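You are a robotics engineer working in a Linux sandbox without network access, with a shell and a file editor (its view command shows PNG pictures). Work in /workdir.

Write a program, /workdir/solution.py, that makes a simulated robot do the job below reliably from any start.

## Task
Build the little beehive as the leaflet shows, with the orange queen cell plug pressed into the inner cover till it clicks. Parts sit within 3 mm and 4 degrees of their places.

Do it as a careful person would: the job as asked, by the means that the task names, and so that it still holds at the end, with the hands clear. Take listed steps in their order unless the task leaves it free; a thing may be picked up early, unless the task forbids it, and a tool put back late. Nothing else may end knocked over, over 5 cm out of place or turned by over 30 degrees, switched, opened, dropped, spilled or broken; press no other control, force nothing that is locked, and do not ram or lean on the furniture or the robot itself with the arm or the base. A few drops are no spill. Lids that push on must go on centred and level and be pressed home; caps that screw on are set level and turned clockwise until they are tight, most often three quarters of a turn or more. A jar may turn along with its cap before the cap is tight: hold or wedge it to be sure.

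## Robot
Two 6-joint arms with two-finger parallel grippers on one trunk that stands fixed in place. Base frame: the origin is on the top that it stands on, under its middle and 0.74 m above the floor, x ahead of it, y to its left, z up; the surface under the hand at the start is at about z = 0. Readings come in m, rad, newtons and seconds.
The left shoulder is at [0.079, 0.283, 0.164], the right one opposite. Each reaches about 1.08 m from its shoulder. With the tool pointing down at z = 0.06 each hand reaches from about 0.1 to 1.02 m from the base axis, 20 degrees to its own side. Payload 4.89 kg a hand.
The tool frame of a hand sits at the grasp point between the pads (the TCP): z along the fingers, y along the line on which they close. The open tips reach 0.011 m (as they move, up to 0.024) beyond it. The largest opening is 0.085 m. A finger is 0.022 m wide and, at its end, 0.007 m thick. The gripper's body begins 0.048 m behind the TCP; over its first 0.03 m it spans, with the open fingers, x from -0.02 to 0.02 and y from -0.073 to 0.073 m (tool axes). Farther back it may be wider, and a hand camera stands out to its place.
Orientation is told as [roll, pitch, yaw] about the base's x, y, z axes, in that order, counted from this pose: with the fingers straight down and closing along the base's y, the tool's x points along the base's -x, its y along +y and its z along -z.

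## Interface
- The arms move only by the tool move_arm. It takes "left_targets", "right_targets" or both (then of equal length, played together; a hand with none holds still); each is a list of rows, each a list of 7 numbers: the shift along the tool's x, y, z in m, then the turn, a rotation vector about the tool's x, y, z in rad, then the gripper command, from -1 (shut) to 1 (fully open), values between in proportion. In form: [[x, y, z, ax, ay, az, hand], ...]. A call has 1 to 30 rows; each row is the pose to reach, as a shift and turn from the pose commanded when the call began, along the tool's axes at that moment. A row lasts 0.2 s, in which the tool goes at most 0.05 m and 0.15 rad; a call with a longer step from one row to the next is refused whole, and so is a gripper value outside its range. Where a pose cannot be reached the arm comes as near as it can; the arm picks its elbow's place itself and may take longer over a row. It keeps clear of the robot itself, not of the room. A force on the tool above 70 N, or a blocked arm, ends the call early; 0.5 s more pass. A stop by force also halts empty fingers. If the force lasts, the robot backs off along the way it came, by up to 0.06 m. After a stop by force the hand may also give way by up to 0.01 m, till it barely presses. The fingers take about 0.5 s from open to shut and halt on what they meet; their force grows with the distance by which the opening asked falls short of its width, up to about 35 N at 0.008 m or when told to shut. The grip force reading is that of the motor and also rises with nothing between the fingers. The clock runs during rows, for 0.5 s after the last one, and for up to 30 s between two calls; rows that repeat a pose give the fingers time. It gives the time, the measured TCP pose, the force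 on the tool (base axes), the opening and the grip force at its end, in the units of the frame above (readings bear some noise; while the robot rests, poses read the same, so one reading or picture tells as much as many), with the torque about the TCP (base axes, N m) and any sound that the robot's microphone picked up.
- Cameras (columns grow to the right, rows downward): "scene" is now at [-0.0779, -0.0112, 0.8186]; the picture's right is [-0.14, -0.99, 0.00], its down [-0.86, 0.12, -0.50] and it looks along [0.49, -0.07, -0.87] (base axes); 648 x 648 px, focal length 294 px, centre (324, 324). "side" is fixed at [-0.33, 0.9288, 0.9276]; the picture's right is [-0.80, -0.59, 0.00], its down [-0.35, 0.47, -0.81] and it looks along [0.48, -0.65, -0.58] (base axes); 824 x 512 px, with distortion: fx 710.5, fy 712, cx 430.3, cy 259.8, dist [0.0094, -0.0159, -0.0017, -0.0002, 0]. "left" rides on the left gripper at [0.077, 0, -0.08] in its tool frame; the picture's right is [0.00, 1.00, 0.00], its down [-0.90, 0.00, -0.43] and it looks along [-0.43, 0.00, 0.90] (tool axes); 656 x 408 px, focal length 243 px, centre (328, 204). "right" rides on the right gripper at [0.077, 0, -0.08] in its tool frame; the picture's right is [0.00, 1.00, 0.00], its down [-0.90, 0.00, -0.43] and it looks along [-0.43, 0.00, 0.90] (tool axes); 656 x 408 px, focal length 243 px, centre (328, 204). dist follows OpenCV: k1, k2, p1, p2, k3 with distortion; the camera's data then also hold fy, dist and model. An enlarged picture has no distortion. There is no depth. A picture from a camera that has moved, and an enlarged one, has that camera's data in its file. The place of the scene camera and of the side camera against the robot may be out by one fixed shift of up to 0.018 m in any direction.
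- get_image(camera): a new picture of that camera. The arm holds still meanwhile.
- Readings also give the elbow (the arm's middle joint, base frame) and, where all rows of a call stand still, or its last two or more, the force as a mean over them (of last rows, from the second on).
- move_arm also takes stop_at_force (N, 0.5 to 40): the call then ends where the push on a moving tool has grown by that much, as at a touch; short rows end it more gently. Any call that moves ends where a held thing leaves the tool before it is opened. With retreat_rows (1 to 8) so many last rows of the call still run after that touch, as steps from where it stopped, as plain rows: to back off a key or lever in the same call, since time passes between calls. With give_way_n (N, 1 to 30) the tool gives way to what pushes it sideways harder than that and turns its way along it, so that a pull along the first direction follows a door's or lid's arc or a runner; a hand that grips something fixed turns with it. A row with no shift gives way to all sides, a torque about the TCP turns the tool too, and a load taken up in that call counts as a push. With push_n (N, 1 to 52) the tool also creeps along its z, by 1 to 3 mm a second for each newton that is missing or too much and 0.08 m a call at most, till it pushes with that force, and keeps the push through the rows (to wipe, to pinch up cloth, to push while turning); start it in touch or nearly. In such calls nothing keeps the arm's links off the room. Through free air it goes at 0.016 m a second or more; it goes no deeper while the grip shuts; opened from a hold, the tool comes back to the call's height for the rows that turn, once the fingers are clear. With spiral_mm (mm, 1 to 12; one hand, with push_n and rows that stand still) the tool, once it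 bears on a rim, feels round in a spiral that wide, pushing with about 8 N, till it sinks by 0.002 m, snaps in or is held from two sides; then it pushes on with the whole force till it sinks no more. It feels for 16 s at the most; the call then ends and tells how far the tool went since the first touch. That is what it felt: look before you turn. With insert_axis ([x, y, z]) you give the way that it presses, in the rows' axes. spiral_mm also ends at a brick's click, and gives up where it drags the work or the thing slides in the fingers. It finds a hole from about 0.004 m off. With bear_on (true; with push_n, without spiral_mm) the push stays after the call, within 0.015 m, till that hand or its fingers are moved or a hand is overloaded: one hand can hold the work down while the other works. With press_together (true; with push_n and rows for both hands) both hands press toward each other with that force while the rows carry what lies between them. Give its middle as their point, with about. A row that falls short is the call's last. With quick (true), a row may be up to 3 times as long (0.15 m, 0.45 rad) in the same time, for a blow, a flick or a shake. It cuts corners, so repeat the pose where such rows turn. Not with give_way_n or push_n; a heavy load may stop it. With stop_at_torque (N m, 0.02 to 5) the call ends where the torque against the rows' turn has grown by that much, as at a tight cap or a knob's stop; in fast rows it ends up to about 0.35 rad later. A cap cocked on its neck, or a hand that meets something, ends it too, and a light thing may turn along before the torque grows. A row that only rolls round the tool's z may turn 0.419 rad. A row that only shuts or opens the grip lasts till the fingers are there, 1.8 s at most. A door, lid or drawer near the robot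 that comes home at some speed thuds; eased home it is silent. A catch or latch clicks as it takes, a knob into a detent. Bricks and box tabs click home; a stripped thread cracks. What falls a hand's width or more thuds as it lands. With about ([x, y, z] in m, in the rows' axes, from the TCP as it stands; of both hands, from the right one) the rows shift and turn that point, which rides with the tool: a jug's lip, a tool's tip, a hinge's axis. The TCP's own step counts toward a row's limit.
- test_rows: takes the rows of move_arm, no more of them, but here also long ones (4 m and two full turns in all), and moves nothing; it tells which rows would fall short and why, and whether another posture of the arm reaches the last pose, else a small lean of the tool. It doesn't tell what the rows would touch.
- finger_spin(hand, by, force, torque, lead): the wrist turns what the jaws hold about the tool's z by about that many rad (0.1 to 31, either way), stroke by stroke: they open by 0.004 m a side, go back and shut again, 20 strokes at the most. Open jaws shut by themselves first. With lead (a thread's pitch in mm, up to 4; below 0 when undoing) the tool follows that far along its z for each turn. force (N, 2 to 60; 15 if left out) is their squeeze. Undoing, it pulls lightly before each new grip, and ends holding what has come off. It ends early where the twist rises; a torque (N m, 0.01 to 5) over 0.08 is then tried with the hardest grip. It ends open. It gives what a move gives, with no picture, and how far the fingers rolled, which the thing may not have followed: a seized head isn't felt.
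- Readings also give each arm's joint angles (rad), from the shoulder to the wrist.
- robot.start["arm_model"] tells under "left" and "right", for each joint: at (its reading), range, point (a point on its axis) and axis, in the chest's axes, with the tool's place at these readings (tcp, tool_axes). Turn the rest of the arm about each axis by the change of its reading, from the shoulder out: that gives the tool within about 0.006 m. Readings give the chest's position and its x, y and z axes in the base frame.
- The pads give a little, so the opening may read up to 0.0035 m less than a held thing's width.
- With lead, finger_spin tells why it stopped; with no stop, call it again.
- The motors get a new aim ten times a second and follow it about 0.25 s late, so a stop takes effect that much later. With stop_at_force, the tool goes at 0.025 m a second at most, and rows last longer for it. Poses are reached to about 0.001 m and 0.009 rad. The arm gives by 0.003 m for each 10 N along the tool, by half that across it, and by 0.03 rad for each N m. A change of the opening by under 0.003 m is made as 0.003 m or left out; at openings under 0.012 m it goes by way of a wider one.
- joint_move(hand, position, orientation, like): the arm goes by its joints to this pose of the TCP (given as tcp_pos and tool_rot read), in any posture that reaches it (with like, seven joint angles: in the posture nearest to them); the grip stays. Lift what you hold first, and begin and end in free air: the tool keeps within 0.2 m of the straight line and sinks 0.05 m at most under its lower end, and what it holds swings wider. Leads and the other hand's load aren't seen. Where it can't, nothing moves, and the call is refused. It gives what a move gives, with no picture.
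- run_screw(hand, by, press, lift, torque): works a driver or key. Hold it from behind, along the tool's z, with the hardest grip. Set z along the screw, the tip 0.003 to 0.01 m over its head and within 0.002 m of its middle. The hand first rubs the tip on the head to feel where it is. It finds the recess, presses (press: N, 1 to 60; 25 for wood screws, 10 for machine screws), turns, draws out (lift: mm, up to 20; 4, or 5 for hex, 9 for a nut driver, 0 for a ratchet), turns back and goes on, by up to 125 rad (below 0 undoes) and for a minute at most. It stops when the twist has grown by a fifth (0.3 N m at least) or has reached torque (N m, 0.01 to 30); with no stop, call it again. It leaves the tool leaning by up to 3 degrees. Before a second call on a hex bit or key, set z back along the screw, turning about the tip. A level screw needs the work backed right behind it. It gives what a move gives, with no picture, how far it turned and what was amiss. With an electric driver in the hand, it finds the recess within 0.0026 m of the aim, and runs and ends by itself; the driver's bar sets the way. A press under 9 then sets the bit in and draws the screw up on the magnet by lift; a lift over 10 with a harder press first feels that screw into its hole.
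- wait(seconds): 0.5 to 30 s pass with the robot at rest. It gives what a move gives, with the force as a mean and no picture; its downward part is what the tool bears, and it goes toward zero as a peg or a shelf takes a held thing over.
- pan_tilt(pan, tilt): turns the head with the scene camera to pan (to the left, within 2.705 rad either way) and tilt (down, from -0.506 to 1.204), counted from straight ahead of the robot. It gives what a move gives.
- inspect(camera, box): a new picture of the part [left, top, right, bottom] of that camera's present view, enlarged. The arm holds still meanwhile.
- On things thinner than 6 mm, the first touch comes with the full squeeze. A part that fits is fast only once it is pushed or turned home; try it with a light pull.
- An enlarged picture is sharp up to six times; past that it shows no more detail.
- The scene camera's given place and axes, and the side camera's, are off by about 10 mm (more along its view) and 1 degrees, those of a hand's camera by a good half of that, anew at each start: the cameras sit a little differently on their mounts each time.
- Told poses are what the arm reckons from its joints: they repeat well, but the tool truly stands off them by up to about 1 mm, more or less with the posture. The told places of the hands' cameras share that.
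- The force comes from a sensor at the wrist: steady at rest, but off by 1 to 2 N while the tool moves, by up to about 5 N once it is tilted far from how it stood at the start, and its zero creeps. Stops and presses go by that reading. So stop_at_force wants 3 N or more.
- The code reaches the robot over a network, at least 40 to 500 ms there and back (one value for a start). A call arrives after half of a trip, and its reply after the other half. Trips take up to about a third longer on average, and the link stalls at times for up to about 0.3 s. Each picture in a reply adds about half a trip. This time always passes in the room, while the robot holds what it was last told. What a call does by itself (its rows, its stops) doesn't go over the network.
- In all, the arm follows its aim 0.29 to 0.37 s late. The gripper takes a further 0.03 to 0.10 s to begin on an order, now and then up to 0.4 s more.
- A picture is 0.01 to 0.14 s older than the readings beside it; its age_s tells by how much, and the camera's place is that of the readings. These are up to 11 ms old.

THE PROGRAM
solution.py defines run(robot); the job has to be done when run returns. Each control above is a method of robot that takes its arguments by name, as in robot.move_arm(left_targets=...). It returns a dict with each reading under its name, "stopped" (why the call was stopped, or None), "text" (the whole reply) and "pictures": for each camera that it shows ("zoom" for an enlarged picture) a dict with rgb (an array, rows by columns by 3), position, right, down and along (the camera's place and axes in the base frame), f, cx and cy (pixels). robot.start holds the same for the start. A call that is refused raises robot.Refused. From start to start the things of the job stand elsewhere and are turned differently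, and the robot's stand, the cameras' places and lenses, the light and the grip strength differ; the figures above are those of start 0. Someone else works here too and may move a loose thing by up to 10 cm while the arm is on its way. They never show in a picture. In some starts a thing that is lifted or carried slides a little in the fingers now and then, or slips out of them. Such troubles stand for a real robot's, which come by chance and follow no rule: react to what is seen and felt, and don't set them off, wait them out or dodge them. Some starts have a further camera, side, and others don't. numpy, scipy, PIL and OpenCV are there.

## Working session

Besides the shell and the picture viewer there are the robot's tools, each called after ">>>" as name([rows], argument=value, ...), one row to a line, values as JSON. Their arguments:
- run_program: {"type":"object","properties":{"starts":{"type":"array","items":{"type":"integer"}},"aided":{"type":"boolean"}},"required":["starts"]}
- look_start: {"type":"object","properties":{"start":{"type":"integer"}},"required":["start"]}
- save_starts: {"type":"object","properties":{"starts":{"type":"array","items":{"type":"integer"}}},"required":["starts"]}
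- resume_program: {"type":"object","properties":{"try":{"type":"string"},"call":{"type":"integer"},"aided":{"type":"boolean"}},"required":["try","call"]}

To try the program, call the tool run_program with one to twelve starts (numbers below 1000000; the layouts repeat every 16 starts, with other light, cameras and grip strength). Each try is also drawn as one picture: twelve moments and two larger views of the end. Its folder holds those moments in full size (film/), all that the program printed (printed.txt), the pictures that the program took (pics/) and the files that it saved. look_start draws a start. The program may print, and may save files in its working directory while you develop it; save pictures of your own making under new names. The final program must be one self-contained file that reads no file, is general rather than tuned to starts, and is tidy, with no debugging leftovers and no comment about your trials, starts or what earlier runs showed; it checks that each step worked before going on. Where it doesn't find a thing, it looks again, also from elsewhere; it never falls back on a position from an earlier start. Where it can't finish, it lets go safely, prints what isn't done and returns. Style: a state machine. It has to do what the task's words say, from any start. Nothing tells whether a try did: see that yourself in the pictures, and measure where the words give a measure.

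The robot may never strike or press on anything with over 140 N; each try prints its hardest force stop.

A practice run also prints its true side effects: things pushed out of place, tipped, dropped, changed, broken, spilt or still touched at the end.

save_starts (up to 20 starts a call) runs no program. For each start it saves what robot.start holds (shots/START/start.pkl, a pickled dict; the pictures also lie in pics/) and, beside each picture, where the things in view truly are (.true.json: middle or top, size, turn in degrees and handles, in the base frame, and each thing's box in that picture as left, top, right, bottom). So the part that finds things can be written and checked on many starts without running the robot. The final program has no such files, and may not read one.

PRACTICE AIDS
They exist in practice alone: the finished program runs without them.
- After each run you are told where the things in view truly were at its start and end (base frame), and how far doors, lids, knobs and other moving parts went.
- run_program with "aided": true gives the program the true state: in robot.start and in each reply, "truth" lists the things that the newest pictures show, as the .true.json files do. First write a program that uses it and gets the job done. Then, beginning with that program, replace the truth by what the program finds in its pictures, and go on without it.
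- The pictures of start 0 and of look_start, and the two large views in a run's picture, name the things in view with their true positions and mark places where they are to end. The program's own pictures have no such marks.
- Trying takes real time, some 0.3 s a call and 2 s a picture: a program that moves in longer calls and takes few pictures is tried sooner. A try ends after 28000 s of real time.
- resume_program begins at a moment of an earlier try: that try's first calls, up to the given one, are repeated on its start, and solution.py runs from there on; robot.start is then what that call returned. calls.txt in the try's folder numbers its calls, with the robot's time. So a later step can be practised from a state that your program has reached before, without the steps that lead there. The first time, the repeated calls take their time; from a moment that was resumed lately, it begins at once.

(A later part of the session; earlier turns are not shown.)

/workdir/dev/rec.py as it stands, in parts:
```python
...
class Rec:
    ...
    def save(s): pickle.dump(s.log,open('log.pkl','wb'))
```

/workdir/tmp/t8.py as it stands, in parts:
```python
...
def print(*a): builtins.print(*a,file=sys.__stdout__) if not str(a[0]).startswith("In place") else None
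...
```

View /workdir/tmp/a.png

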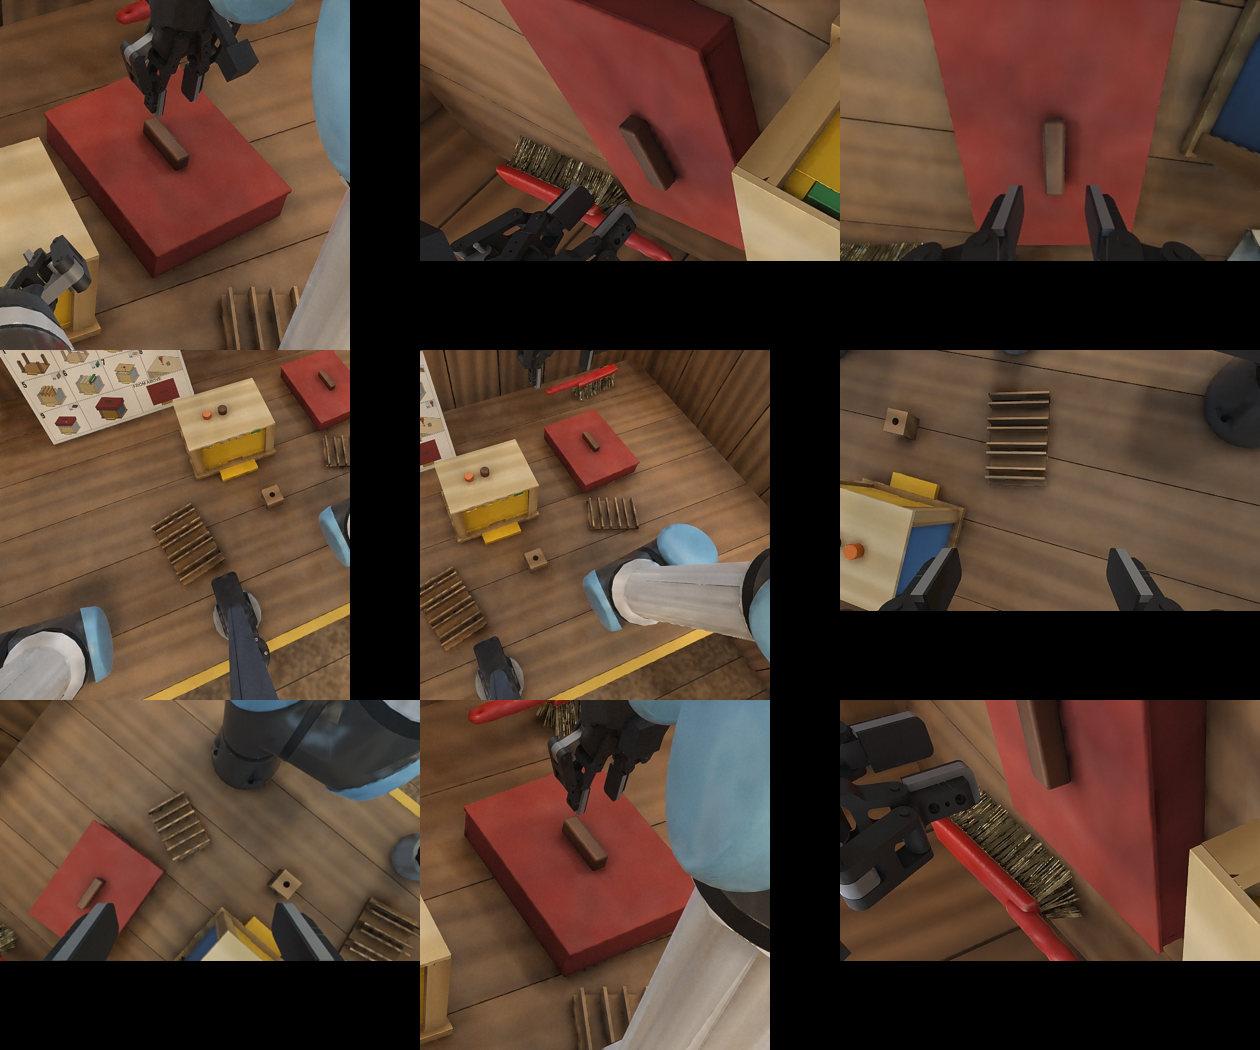

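>>> run_program(starts=[212,213,214,215,216,217,218,219,220,221,222,223], aided=false)

```text
start 212: the program ran to its end; ended at 663 s after 342 calls; force stops 0; side effects: none; picture: runs/040_start212/film.png
truly, at the start (base frame, m): hive floor middle [0.406, 0.01, 0.068], turned -85.0 degrees; blue side board middle [0.148, 0.231, 0.069], turned -75.0 degrees; blue side board middle [0.19, 0.243, 0.069], turned -75.0 degrees; yellow entrance board middle [0.226, 0.253, 0.069], turned -75.0 degrees; white vent board middle [0.267, 0.265, 0.069], turned -75.0 degrees; wax frame middle [0.311, -0.166, 0.058], turned -113.0 degrees; wax frame middle [0.294, -0.209, 0.058], turned -113.0 degrees; wax frame middle [0.276, -0.251, 0.058], turned -113.0 degrees; fondant feeder middle [0.285, -0.445, 0.05], turned -167.0 degrees; inner cover middle [0.412, 0.324, 0.014], turned -82.0 degrees; hive roof middle [0.569, -0.273, 0.034], turned -101.0 degrees; queen cell plug middle [0.189, 0.083, 0.008], turned -149.0 degrees; board rack middle [0.204, 0.246, 0.013], turned -75.0 degrees; hand brush middle [0.74, -0.42, 0.039], turned -82.0 degrees; cell block middle [0.226, -0.03, 0.017], turned -90.0 degrees
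truly, at the end (base frame, m): hive floor middle [0.406, 0.01, 0.068], turned -85.0 degrees; blue side board middle [0.413, 0.107, 0.075], turned 5.0 degrees; blue side board middle [0.43, -0.086, 0.075], turned 5.0 degrees; yellow entrance board middle [0.354, 0.005, 0.075], turned -85.0 degrees; white vent board middle [0.488, 0.017, 0.075], turned -85.0 degrees; wax frame middle [0.422, -0.009, 0.076], turned -85.0 degrees; wax frame middle [0.416, 0.071, 0.076], turned -85.0 degrees; wax frame middle [0.419, 0.031, 0.076], turned -85.0 degrees; fondant feeder middle [0.426, -0.049, 0.076], turned -85.0 degrees; inner cover middle [0.422, 0.012, 0.144], turned -85.0 degrees; hive roof middle [0.422, 0.01, 0.154], turned -85.0 degrees; queen cell plug middle [0.418, 0.051, 0.133], turned 42.0 degrees
In place: white vent board
In place: left blue side board
In place: right blue side board
In place: yellow entrance board
In place: first wax frame
In place: second wax frame
In place: third wax frame
In place: fondant feeder
In place: inner cover
In place: queen cell plug
In place: roof
The hive is built.

start 213: the program ran to its end; ended at 768 s after 429 calls; force stops 0; side effects: none; picture: runs/040_start213/film.png
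truly, at the start (base frame, m): hive floor middle [0.401, 0.017, 0.068], turned 97.0 degrees; blue side board middle [0.167, 0.237, 0.069], turned -67.0 degrees; blue side board middle [0.2, 0.251, 0.069], turned -67.0 degrees; yellow entrance board middle [0.241, 0.268, 0.069], turned -67.0 degrees; white vent board middle [0.281, 0.286, 0.069], turned -67.0 degrees; wax frame middle [0.213, -0.191, 0.058], turned -86.0 degrees; wax frame middle [0.216, -0.237, 0.058], turned -86.0 degrees; wax frame middle [0.219, -0.283, 0.058], turned -86.0 degrees; fondant feeder middle [0.349, -0.402, 0.05], turned -64.0 degrees; inner cover middle [0.455, 0.283, 0.014], turned -103.0 degrees; hive roof middle [0.554, -0.281, 0.034], turned -79.0 degrees; queen cell plug middle [0.117, 0.059, 0.008], turned 30.0 degrees; board rack middle [0.221, 0.26, 0.013], turned -67.0 degrees; beehive leaflet middle [0.706, 0.251, 0.133], turned -91.0 degrees; cell block middle [0.226, -0.03, 0.017], turned -90.0 degrees; hand brush middle [0.74, -0.42, 0.039], turned -82.0 degrees
truly, at the end (base frame, m): hive floor middle [0.401, 0.017, 0.068], turned 97.0 degrees; blue side board middle [0.374, 0.112, 0.075], turned 7.0 degrees; blue side board middle [0.398, -0.082, 0.075], turned 7.0 degrees; yellow entrance board middle [0.452, 0.023, 0.075], turned -83.0 degrees; white vent board middle [0.32, 0.008, 0.075], turned -83.0 degrees; wax frame middle [0.388, -0.004, 0.076], turned -84.0 degrees; wax frame middle [0.394, -0.044, 0.076], turned -83.0 degrees; wax frame middle [0.384, 0.035, 0.076], turned -83.0 degrees; fondant feeder middle [0.378, 0.075, 0.076], turned -83.0 degrees; inner cover middle [0.386, 0.015, 0.144], turned 97.0 degrees; hive roof middle [0.386, 0.014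, 0.154], turned 97.0 degrees; queen cell plug middle [0.392, -0.025, 0.133], turned -71.0 degrees
In place: white vent board
In place: left blue side board
In place: right blue side board
In place: yellow entrance board
In place: first wax frame
In place: second wax frame
In place: third wax frame
Setback: the feeder has slipped out of the right hand
In place: fondant feeder
In place: inner cover
Setback: the plug has slipped out of the right hand
In place: queen cell plug
In place: roof
The hive is built.

start 214: the program ran to its end; ended at 663 s after 387 calls; force stops 0; side effects: none; picture: runs/040_start214/film.png
truly, at the start (base frame, m): hive floor middle [0.444, -0.094, 0.068], turned 115.0 degrees; blue side board middle [0.203, 0.199, 0.069], turned -92.0 degrees; blue side board middle [0.247, 0.197, 0.069], turned -92.0 degrees; yellow entrance board middle [0.291, 0.195, 0.069], turned -92.0 degrees; white vent board middle [0.335, 0.193, 0.069], turned -92.0 degrees; wax frame middle [0.284, -0.282, 0.058], turned -84.0 degrees; wax frame middle [0.289, -0.328, 0.058], turned -84.0 degrees; wax frame middle [0.294, -0.374, 0.058], turned -84.0 degrees; fondant feeder middle [0.314, -0.519, 0.05], turned 61.0 degrees; inner cover middle [0.487, 0.229, 0.014], turned -97.0 degrees; hive roof middle [0.553, -0.491, 0.034], turned -97.0 degrees; queen cell plug middle [0.165, -0.252, 0.008], turned -110.0 degrees; beehive leaflet middle [0.703, 0.175, 0.133], turned -91.0 degrees; hand brush middle [0.74, -0.52, 0.039], turned -82.0 degrees; board rack middle [0.269, 0.196, 0.013], turned -92.0 degrees
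truly, at the end (base frame, m): hive floor middle [0.445, -0.094, 0.068], turned 114.0 degrees; blue side board middle [0.392, -0.013, 0.075], turned -156.0 degrees; blue side board middle [0.472, -0.189, 0.075], turned 24.0 degrees; yellow entrance board middle [0.492, -0.073, 0.075], turned -66.0 degrees; white vent board middle [0.371, -0.129, 0.075], turned -66.0 degrees; wax frame middle [0.457, -0.156, 0.076], turned -66.0 degrees; wax frame middle [0.44, -0.119, 0.076], turned -66.0 degrees; wax frame middle [0.424, -0.082, 0.076], turned -66.0 degrees; fondant feeder middle [0.407, -0.046, 0.076], turned 115.0 degrees; inner cover middle [0.431, -0.101, 0.144], turned 114.0 degrees; hive roof middle [0.431, -0.1, 0.154], turned 114.0 degrees; queen cell plug middle [0.447, -0.138, 0.133], turned 18.0 degrees
In place: white vent board
In place: left blue side board
In place: right blue side board
In place: yellow entrance board
In place: first wax frame
In place: second wax frame
In place: third wax frame
In place: fondant feeder
Setback: the fingers did not close on the inner cover
In place: inner cover
In place: queen cell plug
In place: roof
The hive is built.

start 215: the program ran to its end; ended at 781 s after 375 calls; force stops 0; side effects: none; picture: runs/040_start215/film.png
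truly, at the start (base frame, m): hive floor middle [0.438, -0.132, 0.068], turned -92.0 degrees; blue side board middle [0.193, 0.097, 0.069], turned -91.0 degrees; blue side board middle [0.237, 0.096, 0.069], turned -91.0 degrees; yellow entrance board middle [0.281, 0.095, 0.069], turned -91.0 degrees; white vent board middle [0.325, 0.094, 0.069], turned -91.0 degrees; wax frame middle [0.308, -0.312, 0.058], turned -117.0 degrees; wax frame middle [0.287, -0.353, 0.058], turned -117.0 degrees; wax frame middle [0.267, -0.394, 0.058], turned -117.0 degrees; fondant feeder middle [0.178, -0.535, 0.05], turned -18.0 degrees; inner cover middle [0.468, 0.191, 0.014], turned -91.0 degrees; hive roof middle [0.491, -0.468, 0.034], turned 87.0 degrees; queen cell plug middle [0.229, -0.209, 0.008], turned 157.0 degrees; beehive leaflet middle [0.693, 0.216, 0.133], turned -92.0 degrees; hand brush middle [0.74, -0.52, 0.039], turned -82.0 degrees; board rack middle [0.259, 0.095, 0.013], turned -91.0 degrees
truly, at the end (base frame, m): hive floor middle [0.438, -0.132, 0.068], turned -92.0 degrees; blue side board middle [0.449, -0.229, 0.075], turned -2.0 degrees; blue side board middle [0.456, -0.035, 0.075], turned -2.0 degrees; yellow entrance board middle [0.386, -0.13, 0.075], turned -92.0 degrees; white vent board middle [0.52, -0.134, 0.075], turned -92.0 degrees; wax frame middle [0.455, -0.072, 0.076], turned -92.0 degrees; wax frame middle [0.454, -0.112, 0.076], turned -92.0 degrees; wax frame middle [0.452, -0.151, 0.076], turned -92.0 degrees; fondant feeder middle [0.451, -0.192, 0.076], turned -92.0 degrees; inner cover middle [0.453, -0.132, 0.144], turned -92.0 degrees; hive roof middle [0.454, -0.132, 0.154], turned -92.0 degrees; queen cell plug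 middle [0.454, -0.092, 0.133], turned 54.0 degrees
In place: white vent board
In place: left blue side board
In place: right blue side board
In place: yellow entrance board
In place: first wax frame
In place: second wax frame
In place: third wax frame
In place: fondant feeder
In place: inner cover
In place: queen cell plug
In place: roof
The hive is built.

start 216: the program ran to its end; ended at 632 s after 390 calls; force stops 0; side effects: none; picture: runs/040_start216/film.png
truly, at the start (base frame, m): hive floor middle [0.421, -0.133, 0.068], turned -91.0 degrees; blue side board middle [0.136, 0.041, 0.069], turned -78.0 degrees; blue side board middle [0.179, 0.05, 0.069], turned -78.0 degrees; yellow entrance board middle [0.222, 0.059, 0.069], turned -78.0 degrees; white vent board middle [0.265, 0.068, 0.069], turned -78.0 degrees; wax frame middle [0.292, -0.389, 0.058], turned -112.0 degrees; wax frame middle [0.276, -0.432, 0.058], turned -112.0 degrees; wax frame middle [0.259, -0.474, 0.058], turned -112.0 degrees; fondant feeder middle [0.127, -0.563, 0.05], turned -106.0 degrees; inner cover middle [0.436, 0.157, 0.014], turned -93.0 degrees; hive roof middle [0.522, -0.402, 0.034], turned 8.0 degrees; queen cell plug middle [0.288, -0.294, 0.008], turned 103.0 degrees; beehive leaflet middle [0.713, 0.114, 0.133], turned -89.0 degrees; hand brush middle [0.74, -0.57, 0.039], turned -82.0 degrees; frame rack middle [0.276, -0.432, 0.011], turned -112.0 degrees
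truly, at the end (base frame, m): hive floor middle [0.421, -0.133, 0.068], turned -91.0 degrees; blue side board middle [0.438, -0.036, 0.075], turned -1.0 degrees; blue side board middle [0.434, -0.23, 0.075], turned -1.0 degrees; yellow entrance board middle [0.369, -0.132, 0.075], turned -91.0 degrees; white vent board middle [0.503, -0.134, 0.075], turned -91.0 degrees; wax frame middle [0.437, -0.073, 0.076], turned -91.0 degrees; wax frame middle [0.438, -0.113, 0.076], turned -91.0 degrees; wax frame middle [0.435, -0.153, 0.076], turned -91.0 degrees; fondant feeder middle [0.435, -0.192, 0.076], turned -91.0 degrees; inner cover middle [0.436, -0.134, 0.144], turned -91.0 degrees; hive roof middle [0.438, -0.133, 0.154], turned 89.0 degrees; queen cell plug middle [0.437, -0.094, 0.133], turned 18.0 degrees
In place: white vent board
In place: left blue side board
In place: right blue side board
In place: yellow entrance board
In place: first wax frame
In place: second wax frame
In place: third wax frame
In place: fondant feeder
Setback: the cover has slipped out of the left hand
Setback: the fingers did not close on the inner cover
In place: inner cover
In place: queen cell plug
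In place: roof
The hive is built.

start 217: the program ran to its end; ended at 948 s after 508 calls; force stops 0; side effects: none; picture: runs/040_start217/film.png
truly, at the start (base frame, m): hive floor middle [0.414, -0.035, 0.068], turned -178.0 degrees; blue side board middle [0.178, 0.187, 0.069], turned -58.0 degrees; blue side board middle [0.216, 0.21, 0.069], turned -58.0 degrees; yellow entrance board middle [0.253, 0.233, 0.069], turned -58.0 degrees; white vent board middle [0.29, 0.256, 0.069], turned -58.0 degrees; wax frame middle [0.208, -0.145, 0.019], turned 87.0 degrees; wax frame middle [0.205, -0.17, 0.04], turned 87.0 degrees; wax frame middle [0.256, -0.245, 0.041], turned -81.0 degrees; fondant feeder middle [0.253, -0.416, 0.05], turned 106.0 degrees; inner cover middle [0.475, 0.313, 0.014], turned -98.0 degrees; hive roof middle [0.548, -0.346, 0.034], turned -64.0 degrees; queen cell plug middle [0.136, 0.018, 0.008], turned -174.0 degrees; beehive leaflet middle [0.687, 0.3, 0.133], turned -90.0 degrees; board rack middle [0.234, 0.221, 0.013], turned -58.0 degrees; hand brush middle [0.74, -0.42, 0.039], turned -82.0 degrees; cell block middle [0.226, -0.03, 0.017], turned -90.0 degrees
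truly, at the end (base frame, m): hive floor middle [0.415, -0.035, 0.068], turned -179.0 degrees; blue side board middle [0.319, -0.053, 0.075], turned -88.0 degrees; blue side board middle [0.513, -0.048, 0.075], turned -89.0 degrees; yellow entrance board middle [0.415, 0.016, 0.075], turned 1.0 degrees; white vent board middle [0.418, -0.118, 0.075], turned 1.0 degrees; wax frame middle [0.397, -0.052, 0.076], turned -179.0 degrees; wax frame middle [0.436, -0.051, 0.076], turned -178.0 degrees; wax frame middle [0.476, -0.049, 0.076], turned -178.0 degrees; fondant feeder middle [0.357, -0.053, 0.076], turned -178.0 degrees; inner cover middle [0.415, -0.051, 0.144], turned -179.0 degrees; hive roof middle [0.416, -0.051, 0.154], turned 2.0 degrees
In place: white vent board
In place: left blue side board
In place: right blue side board
In place: yellow entrance board
In place: first wax frame
In place: second wax frame
In place: third wax frame
In place: fondant feeder
In place: inner cover
In place: queen cell plug
In place: roof
The hive is built.

start 218: the program ran to its end; ended at 700 s after 351 calls; force stops 0; side effects: none; picture: runs/040_start218/film.png
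truly, at the start (base frame, m): hive floor middle [0.403, -0.132, 0.068], turned 173.0 degrees; blue side board middle [0.122, 0.094, 0.069], turned -58.0 degrees; blue side board middle [0.16, 0.117, 0.069], turned -58.0 degrees; yellow entrance board middle [0.197, 0.14, 0.069], turned -58.0 degrees; white vent board middle [0.235, 0.163, 0.069], turned -58.0 degrees; wax frame middle [0.336, -0.323, 0.058], turned -92.0 degrees; wax frame middle [0.335, -0.369, 0.058], turned -92.0 degrees; wax frame middle [0.334, -0.415, 0.058], turned -92.0 degrees; fondant feeder middle [0.332, -0.533, 0.05], turned -42.0 degrees; inner cover middle [0.44, 0.238, 0.014], turned -122.0 degrees; hive roof middle [0.54, -0.425, 0.034], turned 87.0 degrees; queen cell plug middle [0.192, -0.192, 0.008], turned -26.0 degrees; beehive leaflet middle [0.717, 0.199, 0.133], turned -92.0 degrees; hand brush middle [0.74, -0.52, 0.039], turned -82.0 degrees; frame rack middle [0.335, -0.369, 0.011], turned -92.0 degrees
truly, at the end (base frame, m): hive floor middle [0.403, -0.132, 0.068], turned 173.0 degrees; blue side board middle [0.304, -0.137, 0.075], turned -96.0 degrees; blue side board middle [0.497, -0.159, 0.075], turned -97.0 degrees; yellow entrance board middle [0.408, -0.081, 0.075], turned -7.0 degrees; white vent board middle [0.393, -0.214, 0.075], turned -7.0 degrees; wax frame middle [0.46, -0.154, 0.076], turned -7.0 degrees; wax frame middle [0.42, -0.15, 0.076], turned -7.0 degrees; wax frame middle [0.381, -0.145, 0.076], turned -7.0 degrees; fondant feeder middle [0.341, -0.141, 0.076], turned 173.0 degrees; inner cover middle [0.401, -0.148, 0.144], turned 173.0 degrees; hive roof middle [0.402, -0.148, 0.154], turned 173.0 degrees; queen cell plug middle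 [0.441, -0.152, 0.133], turned 34.0 degrees
In place: white vent board
In place: left blue side board
In place: right blue side board
In place: yellow entrance board
In place: first wax frame
In place: second wax frame
In place: third wax frame
In place: fondant feeder
In place: inner cover
In place: queen cell plug
In place: roof
The hive is built.

start 219: the program ran to its end; ended at 617 s after 361 calls; force stops 0; side effects: none; picture: runs/040_start219/film.png
truly, at the start (base frame, m): hive floor middle [0.426, -0.196, 0.068], turned -78.0 degrees; blue side board middle [0.206, 0.097, 0.069], turned -106.0 degrees; blue side board middle [0.249, 0.085, 0.069], turned -106.0 degrees; yellow entrance board middle [0.291, 0.073, 0.069], turned -106.0 degrees; white vent board middle [0.333, 0.06, 0.069], turned -106.0 degrees; wax frame middle [0.303, -0.432, 0.058], turned -125.0 degrees; wax frame middle [0.277, -0.47, 0.058], turned -125.0 degrees; wax frame middle [0.251, -0.507, 0.058], turned -125.0 degrees; fondant feeder middle [0.2, -0.634, 0.05], turned -101.0 degrees; inner cover middle [0.484, 0.105, 0.014], turned -99.0 degrees; hive roof middle [0.529, -0.518, 0.034], turned -118.0 degrees; queen cell plug middle [0.243, -0.321, 0.008], turned 92.0 degrees; beehive leaflet middle [0.709, -0.053, 0.133], turned -87.0 degrees; hand brush middle [0.74, -0.62, 0.039], turned -82.0 degrees; board rack middle [0.27, 0.079, 0.013], turned -106.0 degrees
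truly, at the end (base frame, m): hive floor middle [0.426, -0.196, 0.068], turned -78.0 degrees; blue side board middle [0.461, -0.287, 0.075], turned -168.0 degrees; blue side board middle [0.421, -0.099, 0.075], turned 12.0 degrees; yellow entrance board middle [0.376, -0.207, 0.075], turned -78.0 degrees; white vent board middle [0.507, -0.179, 0.075], turned -78.0 degrees; wax frame middle [0.43, -0.134, 0.076], turned -78.0 degrees; wax frame middle [0.438, -0.173, 0.076], turned -78.0 degrees; wax frame middle [0.445, -0.213, 0.076], turned -78.0 degrees; fondant feeder middle [0.453, -0.252, 0.076], turned -78.0 degrees; inner cover middle [0.442, -0.193, 0.144], turned -79.0 degrees; hive roof middle [0.442, -0.194, 0.154], turned 101.0 degrees; queen cell plug middle [0.434, -0.154, 0.133], turned 25.0 degrees
Setback: the vent board has slipped out of the left hand
In place: white vent board
In place: left blue side board
In place: right blue side board
In place: yellow entrance board
In place: first wax frame
In place: second wax frame
In place: third wax frame
In place: fondant feeder
In place: inner cover
In place: queen cell plug
In place: roof
The hive is built.

start 220: the program ran to its end; ended at 607 s after 356 calls; force stops 0; side effects: none; picture: runs/040_start220/film.png
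truly, at the start (base frame, m): hive floor middle [0.371, -0.127, 0.068], turned -81.0 degrees; blue side board middle [0.146, 0.084, 0.069], turned -53.0 degrees; blue side board middle [0.181, 0.111, 0.069], turned -53.0 degrees; yellow entrance board middle [0.216, 0.137, 0.069], turned -53.0 degrees; white vent board middle [0.251, 0.164, 0.069], turned -53.0 degrees; wax frame middle [0.244, -0.301, 0.058], turned -96.0 degrees; wax frame middle [0.239, -0.347, 0.058], turned -96.0 degrees; wax frame middle [0.234, -0.392, 0.058], turned -96.0 degrees; inner cover middle [0.429, 0.224, 0.014], turned 93.0 degrees; hive roof middle [0.449, -0.538, 0.034], turned 177.0 degrees; queen cell plug middle [0.053, -0.199, 0.008], turned -95.0 degrees; beehive leaflet middle [0.648, 0.039, 0.133], turned -89.0 degrees; hand brush middle [0.69, -0.57, 0.039], turned -82.0 degrees; frame rack middle [0.239, -0.347, 0.011], turned -96.0 degrees
truly, at the end (base frame, m): hive floor middle [0.371, -0.127, 0.068], turned -81.0 degrees; blue side board middle [0.4, -0.22, 0.075], turned 9.0 degrees; blue side board middle [0.372, -0.029, 0.075], turned 9.0 degrees; yellow entrance board middle [0.32, -0.135, 0.075], turned -81.0 degrees; white vent board middle [0.453, -0.114, 0.075], turned -81.0 degrees; wax frame middle [0.377, -0.066, 0.076], turned -81.0 degrees; wax frame middle [0.383, -0.105, 0.076], turned -81.0 degrees; wax frame middle [0.389, -0.144, 0.076], turned -81.0 degrees; inner cover middle [0.386, -0.125, 0.144], turned -81.0 degrees; hive roof middle [0.386, -0.125, 0.154], turned -81.0 degrees; queen cell plug middle [0.38, -0.086, 0.133], turned 87.0 degrees
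In place: white vent board
In place: left blue side board
In place: right blue side board
In place: yellow entrance board
In place: first wax frame
In place: second wax frame
In place: third wax frame
In place: fondant feeder
In place: inner cover
In place: queen cell plug
In place: roof
The hive is built.

start 221: the program ran to its end; ended at 735 s after 425 calls; force stops 0; side effects: none; picture: runs/040_start221/film.png
truly, at the start (base frame, m): hive floor middle [0.42, 0.015, 0.068], turned -101.0 degrees; blue side board middle [0.138, 0.259, 0.069], turned -77.0 degrees; blue side board middle [0.181, 0.269, 0.069], turned -77.0 degrees; yellow entrance board middle [0.221, 0.279, 0.069], turned -77.0 degrees; white vent board middle [0.259, 0.287, 0.069], turned -77.0 degrees; wax frame middle [0.201, -0.131, 0.058], turned -83.0 degrees; wax frame middle [0.206, -0.177, 0.058], turned -83.0 degrees; wax frame middle [0.212, -0.223, 0.058], turned -83.0 degrees; fondant feeder middle [0.247, -0.437, 0.05], turned -166.0 degrees; inner cover middle [0.438, 0.288, 0.014], turned -81.0 degrees; hive roof middle [0.438, -0.272, 0.034], turned -78.0 degrees; queen cell plug middle [0.15, -0.301, 0.008], turned -110.0 degrees; board rack middle [0.194, 0.272, 0.013], turned -77.0 degrees; hand brush middle [0.69, -0.42, 0.039], turned -82.0 degrees; cell block middle [0.176, -0.03, 0.017], turned -90.0 degrees; beehive leaflet middle [0.656, 0.279, 0.133], turned -90.0 degrees
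truly, at the end (base frame, m): hive floor middle [0.42, 0.015, 0.068], turned -101.0 degrees; blue side board middle [0.454, 0.107, 0.075], turned -11.0 degrees; blue side board middle [0.417, -0.083, 0.075], turned -11.0 degrees; yellow entrance board middle [0.369, 0.026, 0.075], turned -101.0 degrees; white vent board middle [0.5, 0.0, 0.075], turned -100.0 degrees; wax frame middle [0.431, -0.006, 0.076], turned -101.0 degrees; wax frame middle [0.438, 0.033, 0.076], turned -101.0 degrees; wax frame middle [0.446, 0.072, 0.076], turned -101.0 degrees; fondant feeder middle [0.425, -0.046, 0.076], turned 79.0 degrees; inner cover middle [0.434, 0.013, 0.144], turned -100.0 degrees; hive roof middle [0.436, 0.013, 0.154], turned 80.0 degrees; queen cell plug middle [0.441, 0.052, 0.133], turned 8.0 degrees
In place: white vent board
In place: left blue side board
In place: right blue side board
In place: yellow entrance board
In place: first wax frame
In place: second wax frame
Setback: the frame has slipped out of the right hand
In place: third wax frame
Setback: the feeder has slipped out of the right hand
In place: fondant feeder
Setback: the fingers did not close on the inner cover
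In place: inner cover
In place: queen cell plug
In place: roof
The hive is built.

start 222: the program ran to its end; ended at 603 s after 358 calls; force stops 0; side effects: none; picture: runs/040_start222/film.png
truly, at the start (base frame, m): hive floor middle [0.45, -0.002, 0.068], turned -162.0 degrees; blue side board middle [0.122, 0.156, 0.069], turned -110.0 degrees; blue side board middle [0.164, 0.141, 0.069], turned -110.0 degrees; yellow entrance board middle [0.205, 0.126, 0.069], turned -110.0 degrees; white vent board middle [0.246, 0.111, 0.069], turned -110.0 degrees; wax frame middle [0.323, -0.201, 0.058], turned -106.0 degrees; wax frame middle [0.31, -0.245, 0.058], turned -106.0 degrees; wax frame middle [0.298, -0.289, 0.058], turned -106.0 degrees; fondant feeder middle [0.279, -0.493, 0.05], turned -12.0 degrees; inner cover middle [0.479, 0.279, 0.014], turned -86.0 degrees; hive roof middle [0.549, -0.323, 0.034], turned -109.0 degrees; queen cell plug middle [0.149, -0.2, 0.008], turned -173.0 degrees; beehive leaflet middle [0.721, 0.271, 0.133], turned -91.0 degrees; frame rack middle [0.31, -0.245, 0.011], turned -106.0 degrees; hand brush middle [0.74, -0.42, 0.039], turned -82.0 degrees
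truly, at the end (base frame, m): hive floor middle [0.45, -0.002, 0.068], turned -162.0 degrees; blue side board middle [0.362, -0.046, 0.075], turned -72.0 degrees; blue side board middle [0.547, 0.014, 0.075], turned -72.0 degrees; yellow entrance board middle [0.435, 0.048, 0.075], turned 18.0 degrees; white vent board middle [0.476, -0.08, 0.075], turned 18.0 degrees; wax frame middle [0.474, -0.01, 0.076], turned 18.0 degrees; wax frame middle [0.512, 0.002, 0.076], turned 18.0 degrees; wax frame middle [0.437, -0.023, 0.076], turned 18.0 degrees; fondant feeder middle [0.398, -0.035, 0.076], turned -162.0 degrees; inner cover middle [0.454, -0.017, 0.144], turned -162.0 degrees; hive roof middle [0.455, -0.017, 0.154], turned -162.0 degrees; queen cell plug middle [0.492, -0.005, 0.133], turned 105.0 degrees
In place: white vent board
In place: left blue side board
In place: right blue side board
In place: yellow entrance board
In place: first wax frame
In place: second wax frame
In place: third wax frame
In place: fondant feeder
In place: inner cover
In place: queen cell plug
In place: roof
The hive is built.

start 223: the program ran to its end; ended at 682 s after 367 calls; force stops 0; side effects: none; picture: runs/040_start223/film.png
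truly, at the start (base frame, m): hive floor middle [0.457, -0.106, 0.068], turned 104.0 degrees; blue side board middle [0.187, 0.16, 0.069], turned -74.0 degrees; blue side board middle [0.229, 0.173, 0.069], turned -74.0 degrees; yellow entrance board middle [0.271, 0.185, 0.069], turned -74.0 degrees; white vent board middle [0.314, 0.198, 0.069], turned -74.0 degrees; wax frame middle [0.305, -0.314, 0.058], turned -98.0 degrees; wax frame middle [0.299, -0.36, 0.058], turned -98.0 degrees; wax frame middle [0.293, -0.405, 0.058], turned -98.0 degrees; fondant feeder middle [0.205, -0.57, 0.05], turned 61.0 degrees; inner cover middle [0.485, 0.247, 0.014], turned 96.0 degrees; hive roof middle [0.534, -0.494, 0.034], turned -176.0 degrees; queen cell plug middle [0.119, -0.201, 0.008], turned -101.0 degrees; beehive leaflet middle [0.725, 0.163, 0.133], turned -90.0 degrees; hand brush middle [0.74, -0.52, 0.039], turned -82.0 degrees; board rack middle [0.25, 0.179, 0.013], turned -74.0 degrees; frame rack middle [0.299, -0.36, 0.011], turned -98.0 degrees
truly, at the end (base frame, m): hive floor middle [0.457, -0.106, 0.068], turned 104.0 degrees; blue side board middle [0.42, -0.015, 0.075], turned 14.0 degrees; blue side board middle [0.466, -0.203, 0.075], turned 13.0 degrees; yellow entrance board middle [0.508, -0.094, 0.075], turned -76.0 degrees; white vent board middle [0.378, -0.125, 0.075], turned -77.0 degrees; wax frame middle [0.457, -0.168, 0.076], turned -76.0 degrees; wax frame middle [0.447, -0.129, 0.076], turned -76.0 degrees; wax frame middle [0.438, -0.09, 0.076], turned -76.0 degrees; fondant feeder middle [0.429, -0.051, 0.076], turned 104.0 degrees; inner cover middle [0.443, -0.109, 0.144], turned 104.0 degrees; hive roof middle [0.443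, -0.11, 0.154], turned -77.0 degrees; queen cell plug middle [0.452, -0.148, 0.133], turned -30.0 degrees
In place: white vent board
In place: left blue side board
In place: right blue side board
In place: yellow entrance board
In place: first wax frame
In place: second wax frame
In place: third wax frame
In place: fondant feeder
Setback: the cover has slipped out of the left hand
In place: inner cover
In place: queen cell plug
In place: roof
The hive is built.
```

View /workdir/runs/040_start217/film.png

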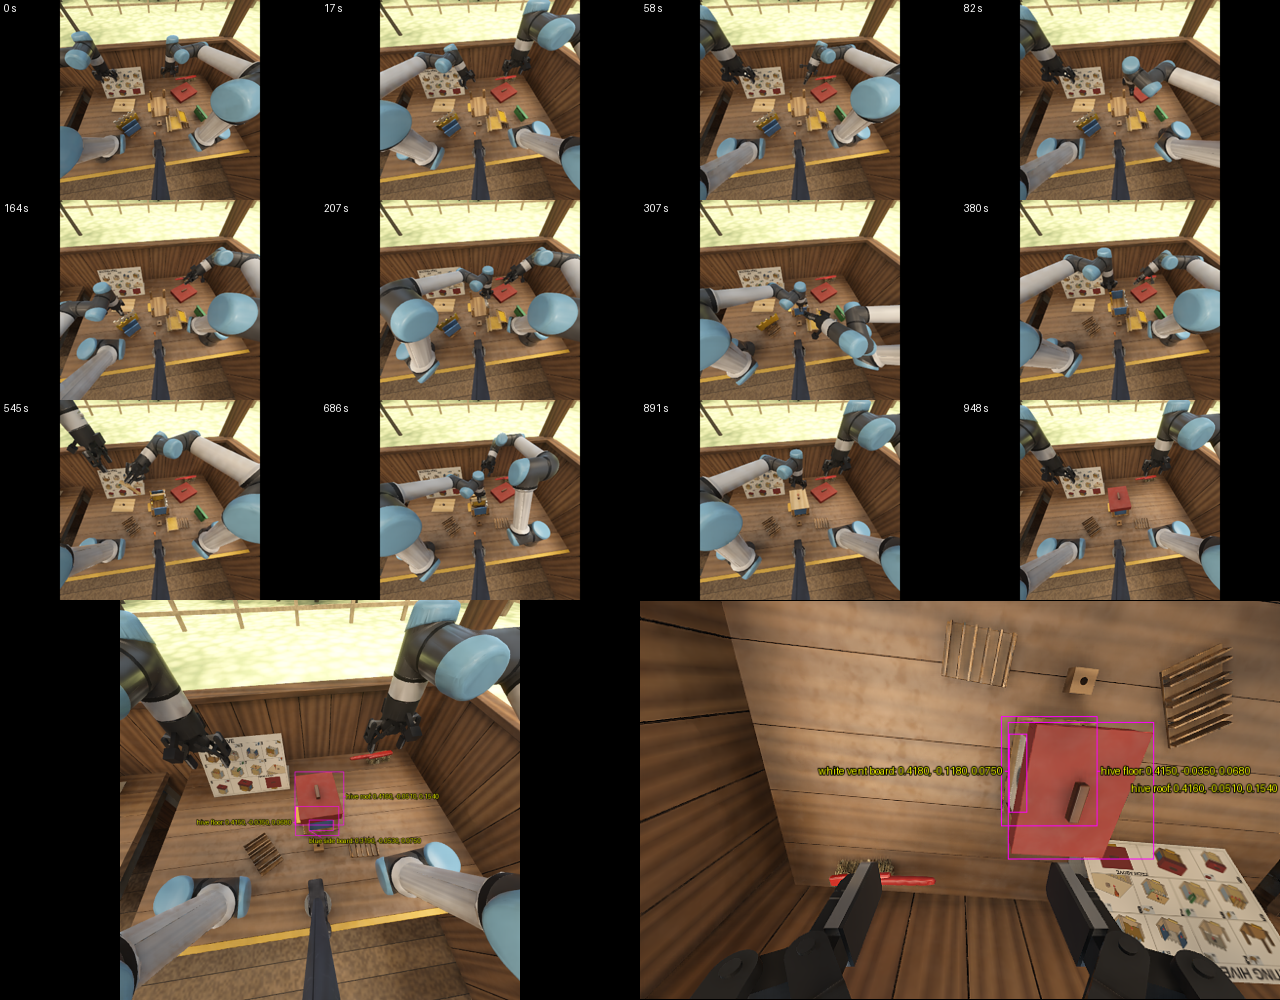

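```bash
cd /workdir; cat runs/040_start217/printed.txt; tail -150 runs/040_start217/calls.txt | awk '{printf "%s:%s:%s ", $1,$2,substr($4,1,4)}'; echo; ls runs/040_start217/pics | grep png | tail -60 | tr '\n' ' '
```

```text
In place: white vent board
In place: left blue side board
In place: right blue side board
In place: yellow entrance board
In place: first wax frame
In place: second wax frame
In place: third wax frame
In place: fondant feeder
In place: inner cover
In place: queen cell plug
In place: roof
The hive is built.
359:685.9:move 360:689.1:move 361:690.6:move 362:692.7:move 363:693.9:wait 364:694.2:insp 365:694.5:insp 366:694.9:insp 367:700.0:move 368:703.1:move 369:706.4:move 370:709.5:move 371:712.6:move 372:714.5:move 373:715.7:wait 374:715.9:insp 375:716.3:insp 376:716.6:insp 377:720.6:move 378:722.1:move 379:724.8:move 380:726.2:move 381:729.1:move 382:732.7:move 383:734.0:wait 384:734.2:insp 385:734.6:insp 386:734.9:insp 387:736.8:move 388:743.8:move 389:746.9:move 390:748.5:move 391:750.6:move 392:751.9:wait 393:752.2:insp 394:752.5:insp 395:752.8:insp 396:758.3:move 397:761.7:move 398:764.4:move 399:765.6:wait 400:765.8:insp 401:766.2:insp 402:766.5:insp 403:768.4:move 404:769.9:move 405:772.5:move 406:774.0:move 407:777.0:move 408:780.8:move 409:782.0:wait 410:782.3:insp 411:782.6:get_ 412:782.9:insp 413:784.9:move 414:788.7:move 415:790.0:wait 416:790.2:insp 417:790.6:get_ 418:791.0:insp 419:793.7:move 420:795.0:wait 421:795.2:insp 422:795.6:get_ 423:796.0:insp 424:797.9:move 425:801.7:move 426:803.0:wait 427:803.2:insp 428:803.6:get_ 429:803.9:insp 430:806.5:move 431:807.7:wait 432:808.0:insp 433:808.4:get_ 434:808.7:insp 435:810.7:move 436:815.0:move 437:816.5:move 438:818.6:move 439:819.8:wait 440:820.0:insp 441:820.4:insp 442:820.8:insp 443:827.6:move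 444:830.8:move 445:834.3:move 446:835.5:wait 447:835.8:insp 448:836.1:insp 449:836.5:insp 450:841.0:move 451:842.5:move 452:845.2:move 453:846.8:move 454:849.6:move 455:853.1:move 456:856.4:move 457:859.1:move 458:860.3:wait 459:860.5:insp 460:860.9:insp 461:861.3:insp 462:863.2:move 463:867.7:move 464:869.3:move 465:871.4:move 466:872.7:wait 467:872.9:insp 468:873.3:insp 469:873.6:insp 470:879.0:move 471:882.1:move 472:884.0:move 473:887.0:move 474:888.1:move 475:889.8:move 476:891.5:move 477:894.8:move 478:898.5:move 479:899.8:wait 480:900.0:insp 481:900.4:insp 482:900.8:insp 483:905.7:move 484:907.0:wait 485:907.2:insp 486:907.7:insp 487:908.0:insp 488:912.4:move 489:913.9:move 490:916.5:move 491:918.1:move 492:920.9:move 493:924.7:move 494:925.9:wait 495:926.1:insp 496:926.5:insp 497:926.8:get_ 498:928.8:move 499:933.2:move 500:934.7:move 501:936.8:move 502:938.1:wait 503:938.3:insp 504:938.6:insp 505:939.2:insp 506:944.0:move 507:945.4:move 508:948.1:move 
383_zoom.png 384_zoom.png 385_zoom.png 397_zoom.png 398_left.png 399_zoom.png 407_zoom.png 408_zoom.png 409_zoom.png 417_zoom.png 418_zoom.png 419_zoom.png 428_zoom.png 429_zoom.png 430_zoom.png 437_zoom.png 438_zoom.png 439_zoom.png 445_zoom.png 446_zoom.png 447_zoom.png 455_zoom.png 456_left.png 457_zoom.png 461_zoom.png 462_left.png 463_zoom.png 466_zoom.png 467_left.png 468_zoom.png 473_zoom.png 474_left.png 475_zoom.png 478_zoom.png 479_left.png 480_zoom.png 486_zoom.png 487_zoom.png 488_zoom.png 493_zoom.png 494_zoom.png 495_zoom.png 506_zoom.png 507_zoom.png 508_zoom.png 514_zoom.png 515_zoom.png 516_zoom.png 528_zoom.png 529_zoom.png 530_zoom.png 533_zoom.png 534_zoom.png 535_zoom.png 543_zoom.png 544_zoom.png 545_right.png 551_zoom.png 552_zoom.png 554_zoom.png 
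```

```bash
cd /workdir && grep -n "" runs/040_start220/calls.txt | awk '{printf "%s:%s ", $2,substr($4,1,4)}' | tail -c 900; echo; ls runs/040_start220/pics | grep png | tail -50 | tr '\n' ' '; python - <<'EOF'
from PIL import Image
import glob
names=[f'runs/040_start217/pics/{n}_zoom.png' for n in (514,515,516,528,529,530,543,544)]
L=sorted(glob.glob('runs/040_start220/pics/*.png'))
names+=L[-39:-35]
W=Image.new('RGB',(1280,900))
for i,n in enumerate(names):
    im=Image.open(n); im.thumbnail((320,300)); W.paste(im,((i%4)*320,(i//4)*300))
W.save('tmp/a.png'); print(names[8:])
EOF
```

```text
6.0:move 468.8:move 471.9:move 475.0:move 476.4:move 477.5:wait 477.7:insp 477.9:get_ 478.1:insp 480.0:move 484.0:move 485.4:move 487.3:move 488.4:wait 488.6:insp 488.8:insp 489.0:insp 493.8:move 496.7:move 499.3:move 502.3:move 505.5:move 508.4:move 509.5:wait 509.7:insp 509.9:insp 511.3:move 512.6:move 515.2:move 516.7:move 519.5:move 522.6:move 525.5:move 527.3:move 528.4:wait 528.6:insp 528.8:insp 529.0:insp 530.7:move 535.0:move 536.4:move 538.5:move 539.6:wait 539.8:insp 540.0:insp 540.2:insp 544.8:move 546.6:move 549.6:move 551.4:move 554.1:move 555.1:move 556.6:move 558.4:move 561.3:move 564.9:move 566.0:wait 566.2:insp 566.4:insp 567.8:move 569.1:move 571.7:move 573.1:move 575.8:move 579.0:move 581.3:move 582.5:wait 582.6:insp 582.8:insp 583.1:get_ 585.1:move 589.5:move 590.8:move 592.8:move 593.9:wait 594.1:insp 594.3:insp 594.5:insp 599.4:move 602.4:move 605.4:move 606.8:move 
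234_zoom.png 235_right.png 238_zoom.png 239_zoom.png 240_zoom.png 248_zoom.png 249_zoom.png 250_zoom.png 253_zoom.png 254_zoom.png 255_zoom.png 264_zoom.png 265_zoom.png 266_right.png 274_zoom.png 275_zoom.png 276_zoom.png 279_zoom.png 280_zoom.png 281_zoom.png 290_zoom.png 291_zoom.png 292_zoom.png 299_zoom.png 300_zoom.png 301_zoom.png 308_zoom.png 309_zoom.png 320_zoom.png 321_left.png 322_zoom.png 328_zoom.png 329_zoom.png 330_zoom.png 339_zoom.png 340_zoom.png 351_zoom.png 352_zoom.png 353_zoom.png 359_zoom.png 360_zoom.png 361_zoom.png 374_zoom.png 375_zoom.png 384_zoom.png 385_zoom.png 386_right.png 393_zoom.png 394_zoom.png 395_zoom.png ['runs/040_start220/pics/264_zoom.png', 'runs/040_start220/pics/265_zoom.png', 'runs/040_start220/pics/266_right.png', 'runs/040_start220/pics/274_zoom.png']
```

View /workdir/tmp/a.png

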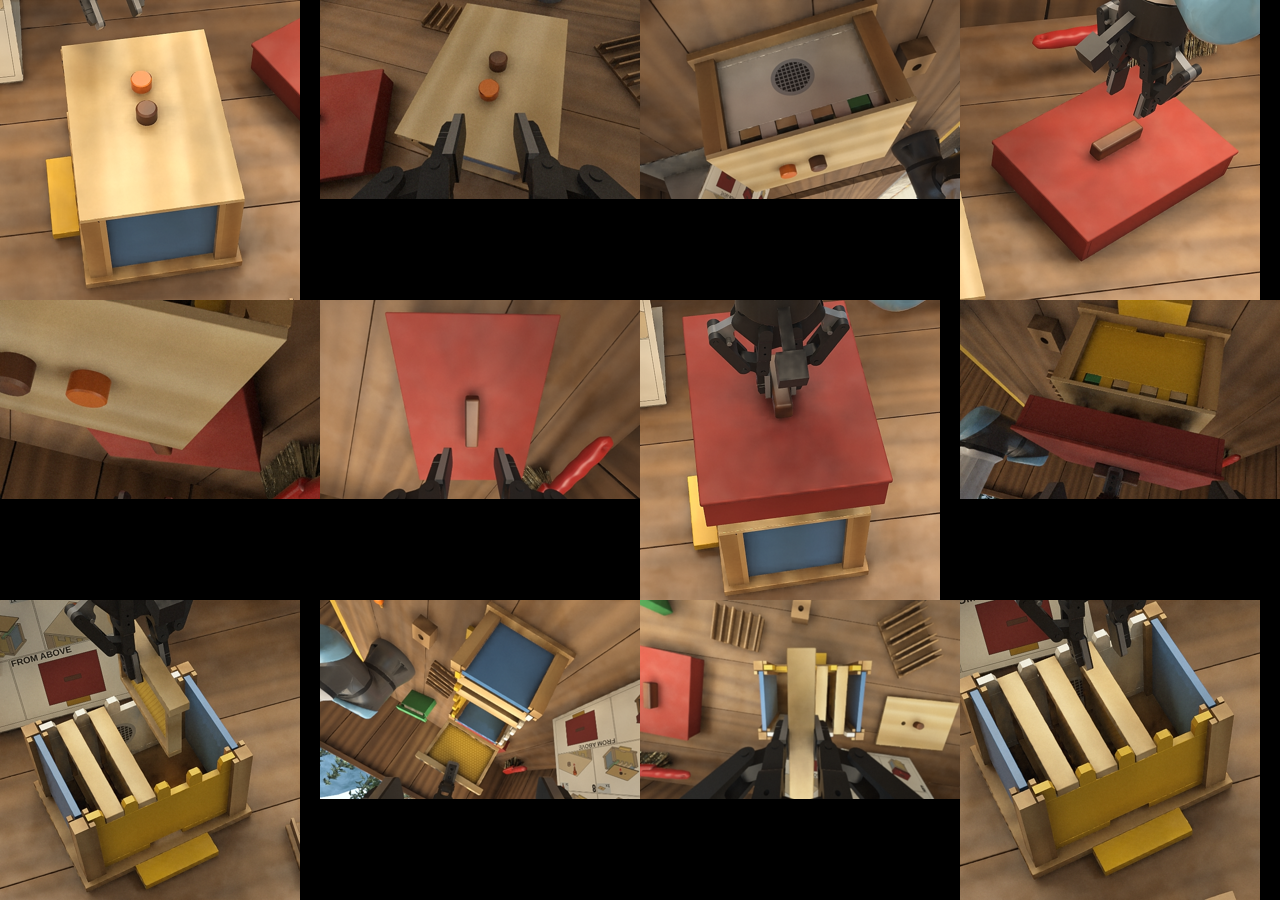

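```bash
cd /workdir && python - <<'EOF'
from PIL import Image
names=[f'runs/040_start220/pics/{n}_zoom.png' for n in (299,300,301)]+[f'runs/040_start217/pics/{n}_zoom.png' for n in (529,534,545) if n!=545]
W=Image.new('RGB',(1290,760))
for i,n in enumerate(names):
    im=Image.open(n); im.thumbnail((430,420)); W.paste(im,((i%3)*430,(i//3)*420))
W.save('tmp/a.png')
EOF
```

```text
(no output)
```

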